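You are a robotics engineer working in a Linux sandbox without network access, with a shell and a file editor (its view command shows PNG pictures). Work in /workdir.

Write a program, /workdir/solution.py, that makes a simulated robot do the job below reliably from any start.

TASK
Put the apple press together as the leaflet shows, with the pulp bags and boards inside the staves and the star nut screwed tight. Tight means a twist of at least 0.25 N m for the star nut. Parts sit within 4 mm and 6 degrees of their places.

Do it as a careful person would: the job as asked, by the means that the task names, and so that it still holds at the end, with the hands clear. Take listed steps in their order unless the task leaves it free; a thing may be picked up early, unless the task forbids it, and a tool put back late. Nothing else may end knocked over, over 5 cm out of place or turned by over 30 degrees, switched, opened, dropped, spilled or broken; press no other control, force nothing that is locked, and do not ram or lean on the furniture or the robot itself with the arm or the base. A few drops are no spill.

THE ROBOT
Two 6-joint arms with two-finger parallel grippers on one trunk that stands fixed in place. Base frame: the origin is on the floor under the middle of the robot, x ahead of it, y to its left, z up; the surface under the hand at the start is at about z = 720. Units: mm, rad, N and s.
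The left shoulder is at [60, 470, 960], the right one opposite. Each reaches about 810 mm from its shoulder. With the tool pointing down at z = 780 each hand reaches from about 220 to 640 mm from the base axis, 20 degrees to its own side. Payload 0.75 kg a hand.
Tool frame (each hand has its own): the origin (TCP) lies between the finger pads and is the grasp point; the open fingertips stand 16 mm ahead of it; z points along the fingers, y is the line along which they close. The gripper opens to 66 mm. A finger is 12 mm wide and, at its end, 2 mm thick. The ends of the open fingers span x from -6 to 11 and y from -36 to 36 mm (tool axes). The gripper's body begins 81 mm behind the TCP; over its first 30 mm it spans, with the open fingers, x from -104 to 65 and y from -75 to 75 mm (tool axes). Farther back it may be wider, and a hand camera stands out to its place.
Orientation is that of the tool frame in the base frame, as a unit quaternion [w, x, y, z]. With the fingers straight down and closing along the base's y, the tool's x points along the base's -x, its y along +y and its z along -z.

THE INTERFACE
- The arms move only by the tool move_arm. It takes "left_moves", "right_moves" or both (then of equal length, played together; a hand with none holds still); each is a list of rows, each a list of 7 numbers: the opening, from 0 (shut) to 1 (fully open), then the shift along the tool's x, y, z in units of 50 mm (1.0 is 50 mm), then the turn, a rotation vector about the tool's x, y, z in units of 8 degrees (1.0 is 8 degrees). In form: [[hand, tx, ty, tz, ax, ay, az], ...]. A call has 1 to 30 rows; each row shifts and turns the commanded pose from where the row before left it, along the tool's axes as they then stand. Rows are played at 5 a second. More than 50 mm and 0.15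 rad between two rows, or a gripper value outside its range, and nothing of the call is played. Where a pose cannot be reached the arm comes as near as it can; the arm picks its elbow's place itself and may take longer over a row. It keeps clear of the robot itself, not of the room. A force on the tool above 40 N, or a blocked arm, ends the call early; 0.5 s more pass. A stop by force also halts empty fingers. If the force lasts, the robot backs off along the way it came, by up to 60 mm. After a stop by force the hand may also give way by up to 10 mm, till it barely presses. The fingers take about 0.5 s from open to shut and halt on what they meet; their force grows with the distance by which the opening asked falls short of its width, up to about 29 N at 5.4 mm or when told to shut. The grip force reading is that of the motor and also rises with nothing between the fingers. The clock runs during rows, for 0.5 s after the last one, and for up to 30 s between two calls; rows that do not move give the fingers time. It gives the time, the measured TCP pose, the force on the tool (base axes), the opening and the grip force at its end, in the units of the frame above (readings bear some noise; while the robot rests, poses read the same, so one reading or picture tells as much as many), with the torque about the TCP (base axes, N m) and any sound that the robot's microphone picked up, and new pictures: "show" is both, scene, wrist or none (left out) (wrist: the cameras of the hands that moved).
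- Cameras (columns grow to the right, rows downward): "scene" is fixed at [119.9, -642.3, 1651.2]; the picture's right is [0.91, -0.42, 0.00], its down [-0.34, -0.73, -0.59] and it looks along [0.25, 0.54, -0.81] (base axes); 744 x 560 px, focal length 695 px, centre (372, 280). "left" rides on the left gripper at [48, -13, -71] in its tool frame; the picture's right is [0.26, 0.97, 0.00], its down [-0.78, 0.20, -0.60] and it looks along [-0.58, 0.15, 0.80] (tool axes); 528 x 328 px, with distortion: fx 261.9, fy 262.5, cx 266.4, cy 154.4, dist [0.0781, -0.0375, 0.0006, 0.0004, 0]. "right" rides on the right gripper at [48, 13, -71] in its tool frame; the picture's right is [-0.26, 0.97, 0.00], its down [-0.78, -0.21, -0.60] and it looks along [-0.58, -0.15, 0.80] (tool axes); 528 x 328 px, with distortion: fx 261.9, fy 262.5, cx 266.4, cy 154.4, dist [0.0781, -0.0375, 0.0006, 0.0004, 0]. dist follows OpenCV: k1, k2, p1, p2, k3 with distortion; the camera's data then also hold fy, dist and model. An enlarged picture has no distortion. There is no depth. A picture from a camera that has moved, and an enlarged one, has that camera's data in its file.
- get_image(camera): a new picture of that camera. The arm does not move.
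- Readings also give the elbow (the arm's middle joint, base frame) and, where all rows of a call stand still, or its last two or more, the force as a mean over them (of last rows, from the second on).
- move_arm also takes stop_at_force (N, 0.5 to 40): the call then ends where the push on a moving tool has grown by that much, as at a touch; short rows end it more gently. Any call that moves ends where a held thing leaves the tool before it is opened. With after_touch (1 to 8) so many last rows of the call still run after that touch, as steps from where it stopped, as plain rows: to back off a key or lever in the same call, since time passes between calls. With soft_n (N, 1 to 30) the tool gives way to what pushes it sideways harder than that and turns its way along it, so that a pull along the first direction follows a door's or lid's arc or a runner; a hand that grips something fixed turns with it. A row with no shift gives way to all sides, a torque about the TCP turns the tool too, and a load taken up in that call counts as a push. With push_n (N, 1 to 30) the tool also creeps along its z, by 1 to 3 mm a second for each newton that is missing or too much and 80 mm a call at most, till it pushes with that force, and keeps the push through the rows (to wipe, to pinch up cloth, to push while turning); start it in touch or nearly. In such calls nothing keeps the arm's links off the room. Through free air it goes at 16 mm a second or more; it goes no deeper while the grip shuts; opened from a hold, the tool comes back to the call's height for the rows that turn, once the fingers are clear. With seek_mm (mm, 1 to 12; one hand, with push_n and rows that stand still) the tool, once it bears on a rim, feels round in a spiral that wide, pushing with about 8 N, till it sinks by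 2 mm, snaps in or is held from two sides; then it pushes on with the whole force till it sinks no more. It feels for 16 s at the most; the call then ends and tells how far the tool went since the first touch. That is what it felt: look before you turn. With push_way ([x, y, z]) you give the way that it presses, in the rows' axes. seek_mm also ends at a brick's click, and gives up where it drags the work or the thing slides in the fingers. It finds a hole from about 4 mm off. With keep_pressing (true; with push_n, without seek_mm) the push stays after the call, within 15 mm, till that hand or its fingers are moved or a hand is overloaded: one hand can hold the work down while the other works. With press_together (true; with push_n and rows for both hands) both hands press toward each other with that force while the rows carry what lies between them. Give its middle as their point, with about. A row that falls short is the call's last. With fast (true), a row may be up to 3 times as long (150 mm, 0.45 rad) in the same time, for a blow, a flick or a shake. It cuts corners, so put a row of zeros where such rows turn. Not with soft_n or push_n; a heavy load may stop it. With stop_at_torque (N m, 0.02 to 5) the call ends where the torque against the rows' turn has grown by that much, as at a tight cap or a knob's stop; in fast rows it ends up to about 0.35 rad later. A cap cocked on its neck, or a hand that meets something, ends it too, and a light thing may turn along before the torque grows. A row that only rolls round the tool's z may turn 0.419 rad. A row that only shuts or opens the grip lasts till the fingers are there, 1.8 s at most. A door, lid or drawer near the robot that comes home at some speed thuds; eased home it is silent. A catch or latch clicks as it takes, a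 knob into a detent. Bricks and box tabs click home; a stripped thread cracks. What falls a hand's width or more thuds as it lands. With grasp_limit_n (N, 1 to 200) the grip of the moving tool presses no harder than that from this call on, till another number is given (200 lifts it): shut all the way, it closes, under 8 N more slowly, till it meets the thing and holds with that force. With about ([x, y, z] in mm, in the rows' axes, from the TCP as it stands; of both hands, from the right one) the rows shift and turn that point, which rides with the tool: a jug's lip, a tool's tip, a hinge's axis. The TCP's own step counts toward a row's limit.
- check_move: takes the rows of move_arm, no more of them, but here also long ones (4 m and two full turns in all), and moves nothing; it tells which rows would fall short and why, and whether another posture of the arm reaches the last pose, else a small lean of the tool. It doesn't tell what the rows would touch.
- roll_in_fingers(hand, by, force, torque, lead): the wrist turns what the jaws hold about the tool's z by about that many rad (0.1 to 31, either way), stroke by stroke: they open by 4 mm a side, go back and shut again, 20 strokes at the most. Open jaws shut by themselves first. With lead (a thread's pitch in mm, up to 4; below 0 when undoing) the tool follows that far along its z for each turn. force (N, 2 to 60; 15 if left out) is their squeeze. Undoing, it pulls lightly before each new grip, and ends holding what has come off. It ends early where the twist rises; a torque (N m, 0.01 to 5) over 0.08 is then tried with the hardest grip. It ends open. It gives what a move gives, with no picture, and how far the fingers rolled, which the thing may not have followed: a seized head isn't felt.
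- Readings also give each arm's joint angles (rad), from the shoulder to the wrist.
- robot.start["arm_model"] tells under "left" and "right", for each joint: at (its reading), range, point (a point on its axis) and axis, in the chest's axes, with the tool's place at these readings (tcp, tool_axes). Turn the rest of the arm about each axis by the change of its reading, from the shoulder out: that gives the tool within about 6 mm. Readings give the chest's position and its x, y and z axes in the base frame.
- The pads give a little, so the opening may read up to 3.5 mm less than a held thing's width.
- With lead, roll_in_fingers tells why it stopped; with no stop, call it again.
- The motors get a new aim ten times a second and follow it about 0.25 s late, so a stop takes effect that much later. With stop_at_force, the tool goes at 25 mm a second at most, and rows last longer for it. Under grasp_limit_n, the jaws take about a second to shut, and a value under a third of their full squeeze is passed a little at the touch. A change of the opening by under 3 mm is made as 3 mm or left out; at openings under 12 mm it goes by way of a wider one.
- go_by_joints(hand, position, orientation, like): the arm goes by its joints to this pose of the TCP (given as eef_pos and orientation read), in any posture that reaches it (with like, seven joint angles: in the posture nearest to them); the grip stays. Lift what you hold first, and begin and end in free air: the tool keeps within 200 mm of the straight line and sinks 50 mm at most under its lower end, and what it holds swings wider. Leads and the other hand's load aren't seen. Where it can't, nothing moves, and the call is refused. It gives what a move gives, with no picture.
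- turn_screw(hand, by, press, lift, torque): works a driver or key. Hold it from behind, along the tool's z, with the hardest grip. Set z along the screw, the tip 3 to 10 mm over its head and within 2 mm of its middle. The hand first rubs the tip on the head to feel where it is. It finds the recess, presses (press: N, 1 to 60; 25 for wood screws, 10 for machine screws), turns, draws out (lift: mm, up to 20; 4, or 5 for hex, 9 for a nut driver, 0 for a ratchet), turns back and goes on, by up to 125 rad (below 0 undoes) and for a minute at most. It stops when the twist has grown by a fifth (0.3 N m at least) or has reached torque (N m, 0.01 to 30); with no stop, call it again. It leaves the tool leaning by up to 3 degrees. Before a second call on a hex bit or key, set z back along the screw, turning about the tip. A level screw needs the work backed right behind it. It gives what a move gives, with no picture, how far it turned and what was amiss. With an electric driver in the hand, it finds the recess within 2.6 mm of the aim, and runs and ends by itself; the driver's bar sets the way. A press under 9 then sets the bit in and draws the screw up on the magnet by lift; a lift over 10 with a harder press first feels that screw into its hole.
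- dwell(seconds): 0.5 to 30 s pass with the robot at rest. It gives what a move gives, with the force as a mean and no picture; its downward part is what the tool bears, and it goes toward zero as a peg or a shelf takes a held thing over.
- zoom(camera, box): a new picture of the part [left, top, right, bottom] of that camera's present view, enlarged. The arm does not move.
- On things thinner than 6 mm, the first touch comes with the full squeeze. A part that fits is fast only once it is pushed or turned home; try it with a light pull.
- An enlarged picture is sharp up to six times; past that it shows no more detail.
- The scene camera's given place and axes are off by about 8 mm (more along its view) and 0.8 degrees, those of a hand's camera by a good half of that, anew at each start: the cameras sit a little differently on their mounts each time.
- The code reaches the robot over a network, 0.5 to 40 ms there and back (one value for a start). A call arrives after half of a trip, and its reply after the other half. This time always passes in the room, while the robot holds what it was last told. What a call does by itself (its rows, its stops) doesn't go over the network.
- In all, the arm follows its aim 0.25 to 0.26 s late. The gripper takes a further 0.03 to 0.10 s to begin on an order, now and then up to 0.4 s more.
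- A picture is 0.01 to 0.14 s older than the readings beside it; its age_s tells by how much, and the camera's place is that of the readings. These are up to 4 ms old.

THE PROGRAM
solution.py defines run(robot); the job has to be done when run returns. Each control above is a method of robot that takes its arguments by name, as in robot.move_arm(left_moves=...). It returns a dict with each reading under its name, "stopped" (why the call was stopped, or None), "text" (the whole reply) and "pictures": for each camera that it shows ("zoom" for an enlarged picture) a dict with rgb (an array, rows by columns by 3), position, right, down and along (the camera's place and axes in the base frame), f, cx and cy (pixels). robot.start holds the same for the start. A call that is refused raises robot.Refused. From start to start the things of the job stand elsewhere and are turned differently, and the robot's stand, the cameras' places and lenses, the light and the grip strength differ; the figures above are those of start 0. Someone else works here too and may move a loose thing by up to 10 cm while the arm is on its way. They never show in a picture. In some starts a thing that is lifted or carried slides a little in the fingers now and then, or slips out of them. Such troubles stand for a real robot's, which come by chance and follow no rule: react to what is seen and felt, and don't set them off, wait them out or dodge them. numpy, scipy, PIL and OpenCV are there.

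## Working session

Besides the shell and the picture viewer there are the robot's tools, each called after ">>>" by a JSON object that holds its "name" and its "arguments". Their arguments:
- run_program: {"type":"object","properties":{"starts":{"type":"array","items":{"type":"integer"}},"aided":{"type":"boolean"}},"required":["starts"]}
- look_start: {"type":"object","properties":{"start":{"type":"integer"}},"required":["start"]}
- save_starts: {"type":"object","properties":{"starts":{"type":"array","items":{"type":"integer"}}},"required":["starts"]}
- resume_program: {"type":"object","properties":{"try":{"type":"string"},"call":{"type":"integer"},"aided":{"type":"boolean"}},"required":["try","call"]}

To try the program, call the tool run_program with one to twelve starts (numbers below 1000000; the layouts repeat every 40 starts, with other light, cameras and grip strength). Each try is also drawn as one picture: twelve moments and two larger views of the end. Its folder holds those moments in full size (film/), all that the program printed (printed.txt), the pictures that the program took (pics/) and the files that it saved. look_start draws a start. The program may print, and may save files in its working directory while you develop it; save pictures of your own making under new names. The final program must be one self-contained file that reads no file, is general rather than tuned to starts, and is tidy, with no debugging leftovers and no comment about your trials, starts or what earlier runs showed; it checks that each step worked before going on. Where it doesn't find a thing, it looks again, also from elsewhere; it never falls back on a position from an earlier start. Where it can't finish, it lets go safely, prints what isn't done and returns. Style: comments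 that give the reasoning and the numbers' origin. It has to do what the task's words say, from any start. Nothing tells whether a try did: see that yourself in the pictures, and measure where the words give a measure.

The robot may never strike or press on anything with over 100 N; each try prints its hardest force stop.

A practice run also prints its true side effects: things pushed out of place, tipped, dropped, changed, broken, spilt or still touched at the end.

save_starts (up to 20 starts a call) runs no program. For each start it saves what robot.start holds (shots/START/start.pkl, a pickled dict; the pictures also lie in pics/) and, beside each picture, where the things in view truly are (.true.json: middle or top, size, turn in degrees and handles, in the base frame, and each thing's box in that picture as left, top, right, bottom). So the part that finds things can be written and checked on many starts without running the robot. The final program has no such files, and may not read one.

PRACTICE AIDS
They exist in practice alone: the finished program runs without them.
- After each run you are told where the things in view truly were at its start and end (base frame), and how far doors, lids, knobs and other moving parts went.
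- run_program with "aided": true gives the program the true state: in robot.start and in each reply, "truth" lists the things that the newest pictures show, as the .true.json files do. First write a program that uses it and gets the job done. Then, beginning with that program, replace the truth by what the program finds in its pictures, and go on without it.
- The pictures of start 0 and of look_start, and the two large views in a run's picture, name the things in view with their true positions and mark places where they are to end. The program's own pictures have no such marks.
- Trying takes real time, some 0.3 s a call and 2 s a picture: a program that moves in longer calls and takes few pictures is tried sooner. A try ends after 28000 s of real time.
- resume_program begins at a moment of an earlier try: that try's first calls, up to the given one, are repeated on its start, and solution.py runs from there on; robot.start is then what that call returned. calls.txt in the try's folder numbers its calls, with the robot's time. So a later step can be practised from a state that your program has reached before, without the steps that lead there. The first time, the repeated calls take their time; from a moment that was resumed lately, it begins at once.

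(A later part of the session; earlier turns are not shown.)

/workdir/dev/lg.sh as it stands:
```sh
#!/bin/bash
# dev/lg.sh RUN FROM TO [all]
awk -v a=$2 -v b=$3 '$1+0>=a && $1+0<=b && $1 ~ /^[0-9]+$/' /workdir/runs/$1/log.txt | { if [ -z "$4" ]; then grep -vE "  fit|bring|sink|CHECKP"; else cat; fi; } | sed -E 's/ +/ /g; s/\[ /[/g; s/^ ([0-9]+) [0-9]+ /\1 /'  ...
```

```bash
cd /workdir && dev/lg.sh 066_start18 527 540 all | cut -c1-170; grep -E "plan" runs/066_start{1,7,12,0,5,15}/log.txt | grep -E "station|cost [3-9]" | sed -E 's/ +/ /g; s/runs.066_//; s/.log.txt//' | cut -c1-150
```

```text
527 fit 169 stave slr like 0.71 score 0.81 col 0.72 n 362 surp 3.3 moved [-0.51 -0.73 -0.47] [-0.22 -0.17 -0.2 ]
527 bring (tool axes) [1.83 1.2 1.52] -> [1.83 1.2 1.52] 0
527 arrive True off [4.19 1.18 1.56] [0.14 0.13 -0.26] grasp off 1.5 mm 0.6 deg
528 sink -1.00 off [-1.09 0.97 1.86] [0.19 0.11 -0.18] F [-3.3 3.2 1.5]
531 fit 170 stave slr like 0.73 score 0.81 col 0.72 n 363 surp 1.8 moved [-0.07 0.05 0. ] [-0.12 -0.1 -0.08]
533 deliver True off [-1.05 0.68 1.55] [0.07 0.02 -0.32]
536 fit 171 stave slr like 0.90 score 0.84 col 0.83 n 379 surp 1.8 moved [-0.24 -0.08 -0.82] [-0.43 -1.42 0.02]
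536 Traceback (most recent call last):
start1: 167 0 plan board0 right [ 565.22 -198.39 736.98] -> board0 [533.31 1.95 834.85] cost 4.33 tilt 56 w 40.79 way [ 8.27 -24.59 27.02]
start1: 194 0 plan board0 right [ 552.89 -147.38 736.83] -> station [299.82 -67.42 720. ] cost 1.27 tilt 8 w 44.00 way [ 0. 0. 36.]
start1: 220 0 plan board0 left [330.07 -67.83 727.13] -> board0 [533.24 2.04 834.87] cost 3.33 tilt 48 w 40.79 way [24.96 1.31 27. ]
start1: 333 0 plan board6 right [ 643.34 -274.5 728.05] -> station [ 568.9 -351.86 729. ] cost 6.92 tilt 24 w 45.69 way [ 0. 0. 36.]
start1: 363 0 plan board6 right [ 651.63 -267.97 727.96] -> station [ 590.35 -337.06 729. ] cost 4.84 tilt 32 w 44.88 way [ 0. 0. 36.]
start1: 379 0 plan board6 right held -> station [ 371.01 -332.65 729. ] cost 0.38 tilt 32 w 44.10 way [ 0. 0. 36.]
start1: 414 0 plan board6 right held -> board6 [533.45 2.02 834.79] cost 4.66 tilt 24 w 41.90 way [-24.97 -1.29 27. ]
start1: 440 0 plan stave3 left [398.66 211.46 788.99] -> stave3 [594.43 5.2 749.86] cost 3.73 tilt 56 w 22.00 way [ 7.82 22.51 54.97]
start1: 474 0 plan stave2 left [398.44 299.46 788.9 ] -> station [408.56 -90.65 731. ] cost 0.97 tilt 56 w 10.00 way [ 0. 0. 36.]
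start1: 572 0 plan stave1 left [460.78 167.62 789.12] -> station [ 409.45 -258.95 740. ] cost 2.13 tilt 32 w 10.00 way [ 0. 0. 36.]
start1: 638 0 plan stave1 right held -> station [ 367.15 -124.95 740. ] cost 0.40 tilt 48 w 9.80 way [ 0. 0. 36.]
start7: 101 0 plan bag0 left [351.56 -85.07 772.65] -> bag0 [487.48 70.22 750.03] cost 5.64 tilt 24 w 39.28 way [24.91 2.03 45.01]
start7: 263 0 plan board0 right [ 575.79 -145.71 736.86] -> station [324.66 -29.42 720. ] cost 1.27 tilt 16 w 44.00 way [ 0. 0. 36.]
start7: 387 0 plan board0 right [ 503.96 -174. 738.12] -> station [ 349.82 -137.76 729. ] cost 2.97 tilt 8 w 42.35 way [ 0. 0. 36.]
start7: 516 0 plan stave1 left [374.52 259.72 788.42] -> station [ 412.99 -173.4 740. ] cost 1.00 tilt 64 w 10.00 way [ 0. 0. 36.]
start7:1034 1368 plan nut0 right held -> station [349.79 -35.01 720. ] cost 0.61 tilt 54 w 50.00 way [ 0. 0. 36.]
start7:1039 0 plan nut0 right held -> station [345.13 -20.81 720. ] cost 0.85 tilt 47 w 50.00 way [ 0. 0. 36.]
start12: 247 0 plan stave4 right [432.26 29.09 788.59] -> stave4 [ 542.03 -129.81 749.81] cost 6.64 tilt 24 w 22.00 way [18.79 11.47 55. ]
start12: 306 448 plan stave5 left held -> stave5 [ 518.66 -107.79 749.83] cost 3.17 tilt 56 w 10.00 way [10.54 19.33 54.99]
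start12: 358 528 plan stave5 left held -> station [497.13 177.15 740. ] cost 1.39 tilt 53 w 10.00 way [ 0. 0. 36.]
start12: 755 0 plan hoop0 left [552.86 86.32 751.43] -> station [541.54 39.95 729. ] cost 0.93 tilt 32 w 7.00 way [ 0. 0. 36.]
start15: 96 0 plan bag0 right [ 282.05 -378.77 771.69] -> bag0 [389.87 -32.98 750.06] cost 5.95 tilt 16 w 37.65 way [24.95 -2.06 44.98]
```

```bash
cd /workdir; wc -l src/*.py; cat src/p90_job.py
```

```text
   102 src/p10_geometry.py
   165 src/p15_bodies.py
    73 src/p20_kinematics.py
   126 src/p30_shapes.py
   132 src/p40_belief.py
   302 src/p45_pictures.py
   241 src/p50_arm.py
   166 src/p60_cell.py
    73 src/p65_search.py
   179 src/p70_grasps.py
   408 src/p72_survey.py
   170 src/p74_plans.py
   279 src/p75_hands.py
   202 src/p80_shoves.py
   248 src/p90_job.py
  2866 total


# --------------------------------------------------------------------- job

NUT_DOWN = 171.5        # the washer's top, over the table
TWIST = 0.45            # N m beyond the joints' friction.  The task asks 0.25; at about 1.1 the whole press turns.
FREE_RUN = rad(1200)    # the nut has 4 1/4 turns to go, so after its first stroke it surely runs free this far
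CREEP = rad(4)          # a tight nut's twist grows by 0.1 N m a degree, so such a step cannot turn the press


class Job(Shoves):
    """The leaflet's steps, each part checked in its place before the next."""

    def __init__(self, robot):
        super().__init__(robot)
        self.tight, self.turned = False, 0.0
        self.friction = [0.15]      # the torques read on the nut while it ran free

    def held(self):
        return [arm.load for arm in self.arms if arm.load]

    def haunts(self, thing):
        """The hollows under a thing into which it may have dropped: its seats, and the sockets of the staves."""
        places = [self.pan.T @ seat.local for step in STEPS for seat in self.open_seats(step) if seat.kind is thing.kind]
        if thing.kind is STAVE:
            places += [T for T in self.all_of(TRAY)[0].T @ SOCKETS if self.vacant(STAVE, T)]
        aside = [np.linalg.norm((apply(T, thing.kind.mesh.middle) - thing.middle)[:2]) for T in places]
        return [places[k] for k in np.argsort(aside)[:2] if aside[k] < 25]

    def find_in_hand(self, thing):
        """Look for a held thing that may have swung far round between the pads.  Returns whether it was seen."""
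        arm, before = thing.holder, thing.local
        for degrees in (25, -25, 50, -50, 0):
            thing.put(arm.tool @ shift(*PAD) @ turn(Y, rad(degrees)) @ shift(*-PAD) @ before, spread(1, 1), arm)
            if self.look(thing, [spread((5, 1, 5), (2, 9, 2))], arm.tool @ shift(*PAD), least=0.4):
                return True
        return False

    def set_down(self, thing):
        """Put a held thing on the table by feel: standing or lying if it can be, or else just as it is held."""
        arm, rests = thing.holder, [rest for rest, _ in thing.kind.rests] + [thing.kind.resting(thing.T)]
        transfer = self.park(self.source(thing), rests)
        self.approach(arm, transfer.target.way[-1] @ transfer.goal @ transfer.grasp)
        self.sink(arm, transfer.goal, -2.0)
        self.let_go(arm, arm.gripped + 12)

    def find_again(self, thing):
        """Look for a thing that was moved or has fallen: where it was, then near there, then all over the table."""
        if thing.holder and not thing.holder.dropped:
            if self.find_in_hand(thing):
                return
            self.set_down(thing)
        x, y, _ = thing.middle
        arm, thing.seat = thing.holder, None
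        places = [thing.T] if thing in self.things and not arm else []
        self.things = [t for t in self.things if t is not thing]
        if arm:
            thing.put(thing.T, spread(4, 4))
            arm.load = None
            self.let_go(arm, arm.gripped + 8)
        for T in places or self.haunts(thing):
            thing.put(T, spread(4, 4))
            self.things.append(thing)
            if not self.confirm([thing]):
                return
            self.things.remove(thing)
        near = np.clip([x - 140, x + 140, y - 140, y + 140], WORK_AREA[[0, 0, 2, 2]], WORK_AREA[[1, 1, 3, 3]])
        for region in (near, WORK_AREA):
            if not self.hunt([thing], self.cover(region, 3), region):
                return
        raise Stuck(f"a {thing.kind.name} was lost")

    def draw_off(self, arm):
        """Get an arm that was stopped off whatever it has met."""
        if arm.dropped:
            raise Lost(arm.load)
        if arm.load:
            arm.glide(shift(z=25) @ arm.tool, gain=0)
        else:
            self.let_go(arm, arm.width + 8)

    def attempt(self, step, *arguments):
        """Try a step.  If it is cut short, make sure again of where things are and return None."""
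        try:
            return step(*arguments)
        except Stuck as trouble:
            print("Trying another way:", trouble)
            return None
        except (Interrupted, Lost) as trouble:
            troubles = [trouble]
        for _ in range(6):
            try:
                if isinstance(troubles[-1], Lost):
                    self.find_again(troubles[-1].thing)
                else:
                    self.draw_off(troubles[-1].arm)
                troubles.pop()
            except (Interrupted, Lost) as trouble:
                troubles = [t for t in troubles if isinstance(t, Lost)] + [trouble]
            if not troubles:
                return None
        raise Stuck("one mishap led to another")

    def move_once(self, seat, things, detour, whim, leeway):
        """One transfer towards a seat.  Returns the thing if it was put down, else None."""
        shove = None if self.held() else self.coaxing(things)
        if shove:
            if self.make(shove):
                self.find_again(shove.thing)
            return None
        transfer = self.plan(seat, self.held() or things, detour, whim)
        thing = transfer.source.thing
        if not (thing.holder or self.take(transfer)):
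            return None
        if not self.deliver(transfer, leeway if transfer.target.seat else (10, 2.5)):
            return None
        if not self.look(thing, [spread(0.5, 0.5), spread((4, 4, 1), (2, 2, 5)), spread((8, 8, 2), 10)]):
            raise Lost(thing)
        return thing

    def settle(self, thing, seat):
        """From now on it goes with the pan.  What it rests on tells its height and level better than a picture."""
        x, y, _ = thing.middle
        middle = thing.kind.mesh.middle
        level = shift(x, y, TABLE + seat.local[2, 3] + middle[2]) @ turn(Z, heading(thing.T)) @ shift(*-middle)
        thing.put(level, spread(0.8, 0.8), self.pan)
        thing.seat = seat

    def fill(self, seat):
        things, stops, failures = self.loose(seat.kind), 0, 0
        for attempt in range(25):
            # The task allows 4 mm and 6 degrees.  Some of that is kept for what the cameras may miss, and a
            # board has to leave room for the staves as well.
            leeway = np.minimum(np.array((2.0, 3.2) if seat.kind is BOARD else (2.8, 4.0)) + attempt / 12, (3.2, 4.8))
            # Each stop makes another less welcome, lest a part be passed to and fro; a hold that keeps failing is given up.
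            detour = -DETOUR if self.held() and failures % 6 == 5 else DETOUR * 3 ** min(stops, 3)
            moved = self.attempt(self.move_once, seat, things, detour, min(0.4 * failures, 1.5), leeway)
            for thing in self.loose(seat.kind):
                if not thing.holder and (misfit(thing, self.pan.T @ seat.local) < leeway + 0.5).all():
                    return self.settle(thing, seat)
            things, stops, failures = ([moved], stops + 1, 0) if moved else (things, stops, failures + 1)
        raise Stuck(f"a {seat.kind.name} would not go into its place")

    # The nut.

    def follow_nut(self, nut):
        """See how far round and down the nut is.  Returns its height over the washer."""
        if not self.look(nut, [spread((0.5, 0.5, 1), (0.3, 0.3, 4)), spread(3, (2, 2, 15))]):
            raise Lost(nut)
        return nut.T[2, 3] - TABLE - NUT_DOWN

    def spin(self, arm, nut, tool, stroke):
        """A quick stroke on a nut that should run free.  If it does not, all further strokes are slow."""
        try:
            self.wind(arm, tool, nut.T, stroke, gain=0, stop_at_torque=TWIST)
            free = arm.torque < TWIST
        except Interrupted:
            free = False
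        self.turned += stroke if free else FREE_RUN

    def creep(self, arm, nut, tool, stroke):
        """A stroke of small steps.  It ends, with the nut tight, where the twist has grown and the hand is held back."""
        for step in range(round(stroke / CREEP)):
            start = wound(tool, nut.T, step * CREEP)
            self.wind(arm, start, nut.T, CREEP, gain=0)
            twist, behind = arm.torque - max(np.median(self.friction), 0.15), heading(arm.tool @ inv(start)) + CREEP
            if twist > TWIST and (behind > rad(1.5) or twist > 1.8 * TWIST):
                self.tight = True
                return
            self.friction.append(arm.torque)

    def screw(self, nut):
        """Stroke by stroke, with the hand leaning as far as its reach demands."""
        berths = [Berth(self, nut, nut.T, [], 8.5, toll, stroke=stroke) for toll, stroke in STROKES]
        grip = Transfer(self.arms, [(berth, Held(nut, berth.grasps)) for berth in berths])
        if not grip:
            raise Stuck("no hand can turn the nut")
        arm, stroke = grip.chosen().arm, grip.source.stroke
        self.watch(arm, samples(nut), self.sweep(arm, nut.T @ grip.grasp, nut.T, stroke), nut)
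        if not self.reach(grip):
            return
        start = nut.T
        for _ in range(round(3 * 2 * math.pi / stroke)):
            height, tool = self.follow_nut(nut), nut.T @ grip.grasp
            # A nut that has slipped round is taken anew.
            if apart(arm.tool, tool)[1] > 8 or apart(nut.T, start)[1] > 15 or not arm.pinch(grip.width):
                break
            quick = self.turned + stroke <= FREE_RUN and height > 1.5
            (self.spin if quick else self.creep)(arm, nut, shift(z=-1) @ tool, stroke)
            turned = wrap(heading(tool @ inv(arm.tool)) - stroke / 2) + stroke / 2
            nut.put(wound(nut.T, nut.T, turned) @ turn(Z, stroke), spread((0.5, 0.5, 1), (0.5, 0.5, 2)), self.pan)
            arm.set_opening(FULL_OPENING)
            if turned < stroke - rad(6) or self.tight:
                break
            end = shift(z=-PITCH * stroke / (2 * math.pi)) @ wound(tool, nut.T, stroke)
            self.wind(arm, end, nut.T, -stroke, gain=0.3)
        self.let_go(arm, FULL_OPENING)

    def tighten(self):
        nut, = self.all_of(NUT)
        for _ in range(10):
            if np.linalg.norm((nut.T - self.pan.T)[:2, 3]) > 8:
                nut.seat, self.turned = None, 0.0
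                self.fill(NUT_SEAT)
            nut.seat = NUT_SEAT
            self.attempt(self.screw, nut)
            if self.tight:
                return
        raise Stuck("the nut would not come tight")

    # The whole job.

    def put_in(self, kind):
        self.later = self.order(kind)
        for seat in list(self.later):
            del self.later[seat]
            self.fill(seat)

    def work(self):
        for arm in self.arms:
            arm.anchor()
        self.survey()
        for kind in dict.fromkeys(step[0].kind for step in STEPS):
            self.put_in(kind)
        self.tighten()

    def undone(self):
        names = [seat.kind.name for step in STEPS for seat in self.open_seats(step)]
        parts = [f"put in {names.count(name)} x {name}" for name in dict.fromkeys(names)]
        return ", ".join(parts + ["screw the nut tight"] * (not self.tight))

    def withdraw(self):
        """Leave with empty hands, clear of the work."""
        for _ in range(4):
            for thing in self.held():
                self.attempt(self.set_down, thing)
        for arm in sorted(self.arms, key=lambda a: np.linalg.norm(a.tool[:3, 3] - shoulder(a.sign))):
            self.go(arm, HOME)


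def run(robot):
    job = Job(robot)
    for step in (job.work, job.withdraw):
        try:
            step()
        except (Stuck, Lost, Interrupted, robot.Refused) as trouble:
            print("Stopped:", trouble)
    print("Not done: " + job.undone() if job.undone() else "The press is put together and its nut is tight.")
```

```bash
cd /workdir; cat src/p72_survey.py src/p74_plans.py
```

```text
# ------------------------------------------------------------------ survey

WORK_AREA = np.array([170, 780, -680, 600])     # x from, to, y from, to: the table as far as an arm reaches
TILE = 10.0             # the table is mapped in squares of this size
TILES = np.array([[(x, y, TABLE) for y in np.arange(*WORK_AREA[2:], TILE)] for x in np.arange(*WORK_AREA[:2], TILE)])
# Round the rim and on the spindle's top; a camera that has these in view sees the whole pan.
PAN_POINTS = np.r_[ring(circle(92, 16), 46), [[0, 0, SPINDLE_TOP]]]
SPOUT_POINTS = np.array([[0, -99, 30], [0, -104, 28], [0, -109, 24]])
PAN_DOUBT = spread((25, 25, 0.3), (0.03, 0.03, 5))      # it stands flat on the table
LIKE_ENOUGH = 0.33      # close up, parts come to a likeness of 0.45 to 0.8, and grain and shadows to under 0.25


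def samples(thing, T=None):
    """Some points all over a thing's surface, a little outside it; of the pan, those that parts do not cover."""
    if thing.kind is PAN:
        return apply(thing.T, PAN_POINTS)
    mesh = thing.kind.mesh
    some = slice(None, None, len(mesh.points) // 40 + 1)
    return apply(thing.T if T is None else T, mesh.points[some] + 0.5 * mesh.outward[some])


class Survey(Cell):
    """Finding the pan, calibrating on it, and finding everything else."""

    def __init__(self, robot):
        super().__init__(robot)
        self.pan = None
        self.bare = np.zeros(TILES.shape[:2])       # above 0 where the table was seen with nothing on it
        self.probe = Thing(self.belief, PAN, np.eye(4), spread(1, 1))      # stands in for candidates

    def nearest_arm(self, point):
        return min(self.arms, key=lambda arm: np.linalg.norm(point - shoulder(arm.sign)))

    def weigh(self, kind, T, doubt, pictures):
        """Fit a candidate: its likeness and its pose."""
        self.probe.kind = kind
        self.probe.put(T, doubt)
        fit = Fit(self.probe, pictures, self.bodies())
        return fit.likeness, fit.T

    # The pan is the landmark for everything else.

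    def find_pan(self):
        for arm in sorted(self.arms, key=lambda a: abs(a.tool[1, 3])):
            self.go(arm, HOME)
        for x, y in ((430, -30), (430, -30), (400, -220), (400, 160), (560, -30)):
            arm = self.arms[y < 0] if abs(y) > 100 else self.arms[self.random.integers(2)]
            q = self.viewpoint(arm, np.array([[x, y, TABLE + 40]]), (380, 430), (62, 88))
            if q is not None:
                self.go(arm, q)
                pictures = [self.picture(arm.camera)]
                weighed = [self.weigh(PAN, T, spread((6, 6, 0.3), (0.03, 0.03, 8)), pictures)
                           for T in search(PAN, pictures, WORK_AREA, TABLE, 5)]
                value, T = max(weighed, key=lambda w: w[0], default=(0, None))
                if value > LIKE_ENOUGH:
                    self.pan = self.add(PAN, shift(*T[:2, 3], TABLE) @ turn(Z, heading(T)), PAN_DOUBT)
                    return
        raise Stuck("the pan was not found")

    def calibrate(self):
        """Show the pan to each hand's camera from all sorts of postures."""
        views = []
        for arm in sorted(self.arms, key=lambda a: -effort(a.q, HOME)):
            been = [arm.q]

            def sameness(_, q):
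                distance = np.min([np.linalg.norm((q - b) * [2, 2, 2, 1, 1.5, 0.7], axis=1) for b in been], 0)
                return -2.5 * np.minimum(distance, 1.8)

            for elevation in ((65, 88), (50, 70), (30, 50), (55, 80), (30, 50), (40, 60)):
                points = samples(self.pan)
                q = self.viewpoint(arm, points, (240, 380), elevation, sameness, 0.75)
                if q is not None:
                    self.go(arm, q)
                    been.append(q)
                    views.append((self.picture(arm.camera, points, 35), [a.reading for a in self.arms]))
                    self.sight_pan([views[-1][0]])
            self.go(arm, HOME)
        # The first fits began degrees off, where errors do not add up linearly.  So all are done again.
        now = [a.reading for a in self.arms]
        for owner in self.arms + [a.camera for a in self.arms]:
            self.belief.restart(owner.block, np.diag(owner.doubt ** 2))
        self.pan.put(self.pan.T, PAN_DOUBT)
        good = []
        for picture, readings in views + [(None, now)]:
            for arm, reading in zip(self.arms, readings):
                arm.arrive(reading)
            if picture and self.sight_pan([picture]):
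                good.append(picture.freeze())
        if any(sum(p.camera is a.camera for p in good) < 3 for a in self.arms):
            raise Stuck("the arms could not be calibrated on the pan")
        self.find_spout(good)

    def sight_pan(self, pictures):
        """Correct cameras and arms by the pan, where these pictures show enough of it."""
        fit = self.fit(self.pan, pictures)
        good = fit.amount > 40 and fit.likeness > 0.3 and fit.surprise < 9
        if good:
            fit.accept()
        return good

    def find_spout(self, pictures):
        """Turn the pan's frame by whole pockets till its -y is where something red sticks out from the rim."""
        ways = [self.pan.T @ turn(Z, rad(30 * k)) for k in range(12)]
        red = []
        for T in ways:
            points = apply(T, SPOUT_POINTS)
            red.append(np.mean([0] + [v for p in pictures
                                      for v in p.colour_of(points, "red")[self.outside_pan(p, points)]]))
        order = np.argsort(red)
        if red[order[-1]] < red[order[-2]] + 0.15:
            raise Stuck("the pan's spout was not made out")
        self.pan.relabel(turn(Z, rad(30 * order[-1])))

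    def outside_pan(self, picture, points):
        """Which points a picture shows against something else than the pan."""
        eye = picture.T[:3, 3]
        beyond = points + (points - eye) * ((points[:, 2] - TABLE - 10) / (eye[2] - points[:, 2]))[:, None]
        return unhidden(picture, beyond, self.bodies())

    # The loose things.

    def cover(self, region, times):
        """Wide pictures, frozen, that show each place in a region so many times."""
        places = np.stack(np.meshgrid(np.arange(*region[:2], 45.0), np.arange(*region[2:], 45.0), TABLE + 25),
                          -1).reshape(-1, 3)
        places = places[np.linalg.norm(places - self.pan.middle, axis=1) > 110]
        lacking, pictures, eyes = np.full(len(places), float(times)), [], [np.zeros(3)]
        near = np.linalg.norm(places[:, None] - places, axis=2) < 130

        def sameness(T, _):
            return -np.minimum(np.min([np.linalg.norm(T[:, :3, 3] - e, axis=1) for e in eyes], 0), 150) / 100

        for arm in sorted(self.arms, key=lambda a: -effort(a.q, HOME)):
            mine = np.array([self.nearest_arm(p) is arm for p in places])
            for _ in range(3 * times):
                worst = np.argmax(near @ (lacking * mine))
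                if near[worst] @ (lacking * mine) < 5:
                    break
                some = near[worst] & (lacking > 0)
                q = self.viewpoint(arm, places[some], (300, 420), (48, 85), sameness, 0.7)
                if q is None:
                    lacking[some] *= 0.4
                    continue
                self.go(arm, q)
                pictures.append(self.picture(arm.camera))
                self.sight_pan(pictures[-1:])
                eyes.append(pictures[-1].freeze().T[:3, 3])
                seen = unhidden(pictures[-1], places, self.bodies()) & (np.linalg.norm(places - eyes[-1], axis=1) < 540)
                lacking = np.maximum(lacking - seen, 0)
        return pictures

    def candidates(self, kind, pictures, region, count, level=(TABLE + BOARD_TOP) / 2):
        """Places in frozen pictures where a thing of this kind may be, as (likeness, pose), the surest first."""
        weighed = []
        for T in search(kind, pictures, region, level, count):
            middle = apply(T, kind.mesh.middle)
            near = [p for p in pictures if unhidden(p, middle[None], self.bodies())[0]]
            near = sorted(near, key=lambda p: np.linalg.norm(p.T[:3, 3] - middle) / p.f)[:4]
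            if near and (kind in (RACK, LEAFLET) or self.off_table(middle) < 2 * TILE):
                doubt = spread((6, 6, 0.5), (0.1, 0.1, 2)) if kind in (RACK, LEAFLET) else spread(4, 4)
                value, T = self.weigh(kind, T, doubt, near)
                weighed.append((value * (0.7 if len(near) == 1 else 1), T))
        return sorted(weighed, key=lambda w: -w[0])

    def vacant(self, kind, T):
        """Whether a thing could be at T without lying in another."""
        others = Placed([s for t in self.things if t.kind not in (MAT, TRAY) for s in t.solids()])
        return Placed([(s, T) for s in kind.solids]).gap(others, 0) > -5

    def confirm(self, things):
        """Look closely at each thing from two directions.  Those that prove not to be there are returned."""
        ways = {t: [-Z] for t in things}        # from which it has been looked at
        good = {t: [] for t in things}          # the pictures that show it
        false = []

        def novelty(thing, eyes):
            way = (eyes - thing.middle) / np.linalg.norm(eyes - thing.middle, axis=-1, keepdims=True)
            return np.min([np.linalg.norm(way - old, axis=-1) for old in ways[thing]], 0)

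        def note(thing, way, picture):
            ways[thing].append(way)
            good[thing] += [picture.freeze()] if picture else []
            if len(good[thing]) == 2:
                self.ground(thing, good.pop(thing))
            elif len(ways[thing]) - len(good[thing]) > 2:
                false.append(thing)
                del good[thing]

        while good:
            target = min(good, key=lambda t: min(np.linalg.norm(t.middle - a.tool[:3, 3]) for a in self.arms))
            arm, q = self.nearest_arm(target.middle), None
            for share, far in ((0.9, 320), (0.6, 450)):
                q = q if q is not None else self.viewpoint(
                    arm, samples(target), (190, far), (35, 85),
                    lambda T, _: -4 * np.minimum(novelty(target, T[:, :3, 3]), 0.6), share, but=[target])
            if q is None:
                note(target, Z, None)
                continue
            self.go(arm, q)
            eye = arm.camera.T[:3, 3]
            for thing in list(good):
                bodies = self.bodies(but=[thing]) + self.robot_solids()
                if thing is target or (novelty(thing, eye) > 0.4 and np.linalg.norm(eye - thing.middle) < 400 and
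                                       self.in_sight(arm.camera.T, arm.camera, samples(thing), bodies) > 0.9):
                    picture = self.picture(arm.camera, samples(thing), 22)
                    fit = self.fit(thing, [picture])
                    if thing.kind is HOOP and fit.likeness > LIKE_ENOUGH:
                        self.find_lugs(thing, fit)
                        fit = self.fit(thing, [picture])
                    note(thing, unit(eye - thing.middle), picture if fit.likeness > LIKE_ENOUGH else None)
        return false

    def ground(self, thing, pictures):
        """Fit a thing to these pictures: flat on what is under it, unless some other pose fits clearly better.

        Left free, an outline can slip onto a shadow or an inner edge, which makes it some millimetres too low.
        """
        free = self.fit(thing, pictures)
        thing.put(free.T, spread(1.5, 1.5))
        T, (x, y, z) = thing.T, thing.middle
        rest = max((rest for rest, _ in thing.kind.rests), key=lambda rest: T[2, :3] @ rest[2, :3])
        level = BOARD_TOP if self.on_board(thing.middle[None]) else TABLE
        height = level + apply(rest, thing.kind.mesh.middle)[2]
        R = rot(np.cross(T[:3, :3] @ rest[2, :3], Z)) @ T[:3, :3]
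        flat = pose((x, y, height), R) @ shift(*-thing.kind.mesh.middle)
        corners = apply(flat, thing.kind.mesh.corners)
        # What sticks into a board when laid flat on the table is in truth propped on that board's edge.
        propped = level == TABLE and self.on_board(corners[corners[:, 2] < BOARD_TOP - 2], 3).any()
        if T[2, :3] @ rest[2, :3] > math.cos(rad(15)) and abs(z - height) < 14 and not propped:
            thing.put(flat, spread((4, 4, 0.3), (0.3, 0.3, 3)))
            fit = self.fit(thing, pictures)
            if fit.likeness > free.likeness - 0.08:
                thing.put(fit.T, spread((1.2, 1.2, 0.4), (0.4, 0.4, 1)))
            else:
                thing.put(T, spread(1.5, 1.5))

    def on_board(self, points, inset=0):
        """Which of these points lie over one of the work boards, by at least so many mm."""
        over = np.zeros(len(points), bool)
        for board in self.all_of(MAT) + self.all_of(TRAY):
            corners, at = board.kind.solids[0].corners[:, :2], apply(inv(board.T), points)[:, :2]
            over |= ((at > corners.min(0) + inset) & (at < corners.max(0) - inset)).all(1)
        return over

    def find_lugs(self, hoop, fit):
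        """The band fits equally well at any turn and outweighs the lugs, so they are sought by themselves."""
        lugs, turns = Mesh(*LUGS), np.radians(np.arange(-90, 90, 2.0))
        support = np.zeros(len(turns))
        for picture, d in zip(fit.pictures, fit.delta.reshape(-1, 7)):
            for k, angle in enumerate(turns):
                o = Outline(picture, lugs, moved(fit.start, d) @ turn(Z, angle), picture.robot_solids)
                edges = picture.edges_at(o.uv, direction_bins(o.normals), 2)
                red = picture.colour_at(o.within, "red")
                support[k] += o.weights @ (edges + 0.3 * red) / (o.weights.sum() + 10)
        best = turns[np.argmax(support + 0.02 * (turns == 0))]
        if abs(best) > rad(3):
            hoop.relabel(turn(Z, best))
            hoop.loosen(spread(0, (0, 0, 2)))

    def hunt(self, things, pictures, region):
        """Find these things in frozen pictures, and make sure of each.  Returns those that were not found."""
        self.things = [t for t in self.things if t not in things]
        kinds = dict.fromkeys(t.kind for t in things)
        places = {k: [T for value, T in self.candidates(k, pictures, region, 3 + 3 * sum(t.kind is k for t in things))
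                      if value > 0.15] for k in kinds}
        missing = list(things)
        for _ in range(4):
            tried = []
            for thing in missing:
                places[thing.kind] = [T for T in places[thing.kind] if self.vacant(thing.kind, T)]
                if places[thing.kind]:
                    thing.put(places[thing.kind].pop(0), spread(4, 4))
                    self.things.append(thing)
                    tried.append(thing)
            if not tried:
                break
            false = self.confirm(tried)
            self.things = [t for t in self.things if t not in false]
            missing = [t for t in missing if t not in self.things]
        return missing
< truncated lines 284-310 >
...0, 0], 0))
            return np.mean([0] + [v for p in pictures for v in p.colour_of(points, "beech")[unhidden(p, points)]])

        value, T = max(self.candidates(RACK, pictures, WORK_AREA, 4, BOARD_TOP), key=lambda c: c[0], default=(0, None))
        if value > 0.25:
            # Shifted by one socket it would fit nearly as well, so those places are weighed too.
            near = self.best_views(pictures, RACK, T)
            T = max((self.weigh(RACK, T @ shift(x, y), spread((2, 2, 0.5), (0.1, 0.1, 1)), near)
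                     for x, y in ((0, 0), (0, 44), (0, -44), (62, 0), (-62, 0))), key=lambda w: w[0])[1]
            # Its board goes on for 250 mm on one side of the staves.
            T = max((T, T @ turn(Z, math.pi)), key=wooden)
            self.add(TRAY, T, spread(1, 0.5))
            for socket in SOCKETS:
                self.add(STAVE, T @ socket, spread((1.5, 1.5, 1), (1, 1, 2)))

    def square_patch(self):
        """How well (2 at best) and where the table's map shows a gap like the other work board, beyond the pan."""
        y, rack = self.pan.T[1, 3], self.all_of(TRAY)[0].T[1, 3]
        grid, found = np.moveaxis(np.mgrid[-24:25, -24:25] * TILE, 0, -1), []
        for angle in np.radians(np.arange(-44, 46, 2.0)):
            outside = np.abs(grid @ rot(Z * angle)[:2, :2]).max(2) - 135
            within, around = outside < -3, (outside > 3) & (outside < 35)
            pattern = around / around.sum() - within / within.sum()
            match = cv2.filter2D(np.sign(self.bare), -1, pattern, borderType=cv2.BORDER_CONSTANT)
            match *= (TILES[..., 1] - y) * (y - rack) > 0
            found.append((match.max(), pose(TILES.reshape(-1, 3)[match.argmax()]) @ turn(Z, angle)))
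        return max(found, key=lambda f: f[0])

    def find_mat(self, pictures):
        """Its edges are easily mixed up with its grain, so they only refine what the map shows."""
        value, T = self.square_patch()
        if value > 1.1:
            near = self.best_views(pictures, MAT, T)
            self.add(MAT, self.weigh(MAT, T, spread((5, 5, 0.3), (0.1, 0.1, 1.5)), near)[1], spread(2, 1))

    def map_table(self, pictures):
        """Its edges differ from start to start, and there are cloths and other things on it."""
        places = TILES.reshape(-1, 3)
        for picture in pictures:
            votes = unhidden(picture, places, self.bodies()) * (picture.colour_of(places, "blue") - 0.5)
            self.bare += votes.reshape(self.bare.shape)

    def off_table(self, points):
        """How far (mm) points lie outside the table's outline.  The floor out there has the colour of oak."""
        known = [TILES[ndimage.binary_opening(self.bare > 0, iterations=2)]]
        known += [apply(b.T, b.kind.solids[0].corners) for b in self.all_of(MAT) + self.all_of(TRAY) + [self.pan]]
        sides = ConvexHull(np.concatenate(known)[:, :2]).equations
        return (points[..., :2] @ sides[:, :2].T + sides[:, 2]).max(-1)

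    def map_under(self, parts):
        """What these hid of the table is bare as well."""
        table = self.off_table(TILES) < 0
        for part in parts:
            self.bare[table & (np.linalg.norm((TILES - part.middle)[..., :2], axis=2) < part.kind.mesh.radius + 20)] = 1

    def uncluttered(self, points):
        """Whether all these points lie over the bare table or a work board."""
        tiles = np.round((points - TILES[0, 0])[:, :2] / TILE).astype(int)
        bare = np.pad(self.bare, 1)[tuple(np.clip(tiles + 1, 0, np.array(self.bare.shape) + 1).T)] > 0
        return (bare | self.on_board(points, -TILE)).all()

    def level_under(self, kind, place, rest):
        """The height at which a thing would lie firmly there, on the bare table or a work board, or else None."""
        points = apply(rest, kind.mesh.points)
        shadow = np.mgrid[-1:1:7j, -1:1:7j].reshape(2, -1).T * (np.abs(points).max(0)[:2] + 6)
        shadow, feet = apply(place, ring(shadow, 0)), apply(place, points[points[:, 2] < 1])
        if not self.uncluttered(shadow):
            return None
        if not self.on_board(shadow).any():
            return TABLE
        # It may stick out over a board's edge, as long as it is borne well past its middle in every direction.
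        spans = (feet - feet.mean(0))[:, :2] @ circle(1, 12).T
        borne = spans[self.on_board(feet, 4)].max(0, initial=0) > 0.4 * spans.max(0)
        return BOARD_TOP if borne.all() else None

    def survey(self):
        self.find_pan()
        self.calibrate()
        self.find_leaflet()
        missing = parts = [Thing(self.belief, kind, np.eye(4), spread(1, 1))
                           for kind in (HOOP, BAG, BAG, BLOCK, NUT, WASHER, BOARD, BOARD)]
        x, y = self.pan.T[:2, 3]
        # The parts are laid out within an arm's length of the pan; failing that, the whole table is searched.
        for region in (np.clip([x - 220, x + 200, y - 480, y + 440], WORK_AREA[[0, 0, 2, 2]], WORK_AREA[[1, 1, 3, 3]]),
                       WORK_AREA, WORK_AREA):
            pictures = self.cover(region, 3)
            if not self.all_of(TRAY):
                self.find_rack(pictures)
            self.map_table(pictures)
            if self.all_of(TRAY) and not self.all_of(MAT):
                self.find_mat(pictures)
            if self.all_of(MAT):
                missing = self.hunt(missing, pictures, WORK_AREA)
            if not missing:
                self.map_under(parts)
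                self.unexplored = []
                return
        lost = [t.kind.name for t in missing] + [k.name for k in (TRAY, MAT) if not self.all_of(k)]
        raise Stuck("not found: " + ", ".join(lost))


# ------------------------------------------------------------------- plans

class Seat:
    """A part's place in the press, given in the pan's axes.

    The part begins to enter it `mouth` mm higher up and has to be `within` so many mm of its line by then.
    Each of `ways` is (cost, points in the seat's axes from just over the mouth out into free air), and each
    of `strokes` is (cost, angle by which the part is turned there before it is let go).
    """

    def __init__(self, kind, local, mouth, within, room, ways, strokes=((0, 0),)):
        self.kind, self.local, self.mouth, self.within, self.room = kind, local, mouth, within, room
        self.ways, self.strokes = ways, strokes


def on_spindle(kind, z):
    mouth = SPINDLE_TOP - z
    return Seat(kind, shift(z=z), mouth, 0.9, 5, [(0, [(0, 0, mouth + 4.5), (0, 0, mouth + 32)]),
                                                  (0.4, [(0, 0, mouth + 4.5), (0, 0, mouth + 16)])])


def beside_spindle(z):
    """Ways for a half-round part: in from outside or, where the arm is too short for that, along its flat face."""
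    return [(toll, [(0, 0, z), (0, 1, z + 18), (x, y, z + 21)]) for x, y, toll in ((0, 25, 0), (25, 7, 1), (-25, 7, 1))]


# A stave that came straight down could catch on the board, 4 mm beside it.  So it comes in low: from outside
# or, where the arm is too short for that, from the side on which there is no stave yet.
STAVE_WAYS = [(toll + extra, [(0, 0, 23), (2, 0, high - 2), (x, y, high)])
              for high, extra in ((55, 0), (36, 0.3)) for x, y, toll in ((22, 0, 0), (9, 22, 0.2), (9, -22, 0.2))]
BAG_SEATS = [Seat(BAG, turn(Z, a) @ shift(z=FLOOR), 18.5, 1.3, 3, beside_spindle(24)) for a in (0, math.pi)]
BOARD_SEATS = [Seat(BOARD, turn(Z, a) @ shift(z=115), 0, 1.3, 3, beside_spindle(6)) for a in (0, math.pi)]
STAVE_SEATS = [Seat(STAVE, turn(Z, rad(30 * k)) @ shift(POCKET_RADIUS, 0, FLOOR), 18.5, 0.9, 3, STAVE_WAYS)
               for k in range(12)]
HOOP_SEAT = Seat(HOOP, shift(z=132), 18, 0.9, 4, [(0, [(0, 0, 22), (0, 0, 68)])])
BLOCK_SEAT, WASHER_SEAT = on_spindle(BLOCK, 131), on_spindle(WASHER, 159.5)
# The nut is first set on the spindle's top.  It is turned by whole sixths, so that the grip is the same each time.
STROKES = [(0, rad(120)), (0.8, rad(60))]
NUT_SEAT = Seat(NUT, shift(z=SPINDLE_TOP - 1), 0, 0.9, 8.5, [(0, [(0, 0, 5.5), (0, 0, 30)])], STROKES)
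# The leaflet's steps 2 to 9.  Within a step the order is free.
STEPS = [BAG_SEATS, BOARD_SEATS, STAVE_SEATS[:6], STAVE_SEATS[6:], [HOOP_SEAT], [BLOCK_SEAT], [WASHER_SEAT], [NUT_SEAT]]
LIFT = [(0, 0, 20), (0, 0, 45)]     # the way up from where a thing is taken
DETOUR = 2.0        # what it costs to put a thing down on the way and take it anew


class Planner(Survey):
    """Choosing the order of the parts, and for each the arm, the grasp and any stop on the way."""

    def __init__(self, robot):
        super().__init__(robot)
        self.later = {}         # the seats for the present kind of part that are still to come, and their berths

    def loose(self, kind):
        return [t for t in self.all_of(kind) if t.seat is None]

    def open_seats(self, seats):
        return [seat for seat in seats if all(thing.seat is not seat for thing in self.things)]

    def source(self, thing):
        """The fingers open well clear of a thing, unless it is in the pan or something else is too close for that."""
        if thing.holder:
            return Held(thing, GRASPS[thing.kind].only(inv(thing.local), thing.holder.width + 1))
        for room in (8.5, 5, 3)[2 * int(np.linalg.norm((thing.middle - self.pan.T[:3, 3])[:2]) < 80):]:
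            berth = Berth(self, thing, thing.T, LIFT, room)
            if self.taking(berth) < 2 * DETOUR:
                break
        return berth

    def taking(self, source):
        return Transfer(self.arms, [(source, Held(source.thing, source.grasps))]).cost

    def ration(self, sources):
        """Put a toll on those of some like parts that later seats will need.

        Many a seat is within reach of one arm only, and so is many a part.
        """
        costs = np.array([[min(Transfer(self.arms, [(source, b) for b in berths], 3 * DETOUR).cost, 3 * DETOUR)
                           for berths in self.later.values()] for source in sources])
        without = [np.delete(costs, k, 0) for k in range(len(sources))]
        tolls = [rest[linear_sum_assignment(rest)].sum() for rest in without]
        for source, toll in zip(sources, tolls):
            source.toll = toll - min(tolls)

    def berths(self, seat, thing):
        T = self.pan.T @ seat.local
        berths = [Berth(self, thing, T, np.array(way) @ T[:3, :3].T, seat.room, toll + extra, seat, stroke)
                  for toll, way in seat.ways for extra, stroke in seat.strokes]
        return [b for b in berths if Placed(thing.solids(b.way[-1] @ T)).gap(b.obstacles, 8) >= 8]

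    def order(self, kind):
        """The open seats for a kind, with their berths, in an order in which no part is in the way of a later one.

        It is found backwards: with all of them filled, the part that is easiest to take out goes in last.
        """
        steps = [self.open_seats(step) for step in STEPS if step[0].kind is kind]
        things, order = list(self.things), {}
        parts = {seat: copy.copy(self.probe) for step in steps for seat in step}
        for seat, part in parts.items():
            part.kind, part.local = kind, self.pan.T @ seat.local

        def cost(seat):
            return Transfer(self.arms, [(Held(parts[seat], GRASPS[kind]), berth) for berth in berths[seat]]).cost

        for step in steps[::-1]:
            for _ in step:
                self.things = things + list(parts.values())
                berths = {seat: self.berths(seat, parts[seat]) for seat in step if seat in parts}
                last = min(berths, key=cost)
                order = {last: berths[last], **order}
                del parts[last]
        self.things = things
        return order

    def neighbours(self, thing):
        """All that stands out from the table and the work boards, but for this thing."""
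        return Placed([s for t in self.things if t is not thing and not t.holder
                       for s in t.solids()[t.kind in (MAT, TRAY):]] + [(STAND, np.eye(4))])

    def stations(self, thing, rests, count):
        """Up to so many berths, drawn at random round the pan, at which a thing can be left in one of these poses."""
        others = self.neighbours(thing)
        for _ in range(30 * count):
            rest = rests[self.random.integers(len(rests))]
            x, y = self.random.normal((self.pan.T[0, 3] - 60, self.pan.T[1, 3] / 2), (100, 190))
            place = shift(x, y) @ turn(Z, self.random.uniform(-math.pi, math.pi))
            level = self.level_under(thing.kind, place, rest)
            gap = Placed(thing.solids(shift(z=level) @ place @ rest)).gap(others, 45) if level else 0
            if gap > 12 and count:
                count -= 1
                yield Berth(self, thing, shift(z=level) @ place @ rest, [(0, 0, 6), (0, 0, 36)], 6, (45 - gap) / 60)

    def park(self, source, rests):
        """A transfer to any station, in the first of these poses for which there is one."""
        for rest in rests:
            transfer = Transfer(self.arms, [(source, station) for station in self.stations(source.thing, [rest], 80)])
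            if transfer:
                return transfer.chosen()
        raise Stuck(f"no way was found to move a {source.thing.kind.name}")

    def plan(self, seat, things, detour=DETOUR, whim=0.0):
        """The first transfer on the cheapest way of one of these things to a seat, directly or by a station.

        Random tolls of up to `whim` keep a choice that has failed from being made over and over.
        """
        sources, targets = [self.source(thing) for thing in things], self.berths(seat, things[0])
        if len(sources) > 1:
            self.ration(sources)
        for source in sources:
            source.toll += self.random.uniform(0, whim, len(source.grasps.costs))
        for target in targets:
            target.toll += self.random.uniform(0, whim)
        best = Transfer(self.arms, [(s, t) for s in sources for t in targets])
        if best.cost < detour + 0.5:
            return best.chosen()
        total, rests = best.cost, [rest for rest, _ in seat.kind.rests]
        taking = {s: self.taking(s) for s in sources}
        source = min(sources, key=taking.get)
        # A stave is laid on its face or on its edge, whichever suits the next grasp; all else is left upright.
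        for n, station in enumerate(self.stations(source.thing, rests if seat.kind is STAVE else rests[:1], 900)):
            if total <= taking[source] + detour or (n >= 200 and total < np.inf):
                break
            first = Transfer(self.arms, [(source, station)], total - detour)
            if first:
                second = Transfer(self.arms, [(station, t) for t in targets], total - detour - first.cost)
                if second:
                    best, total = first, first.cost + second.cost + detour
        # If one stop will not do, the thing is moved anyhow, and upright if it can be: from there it may.
        return best.chosen() if best else self.park(source, rests)
```

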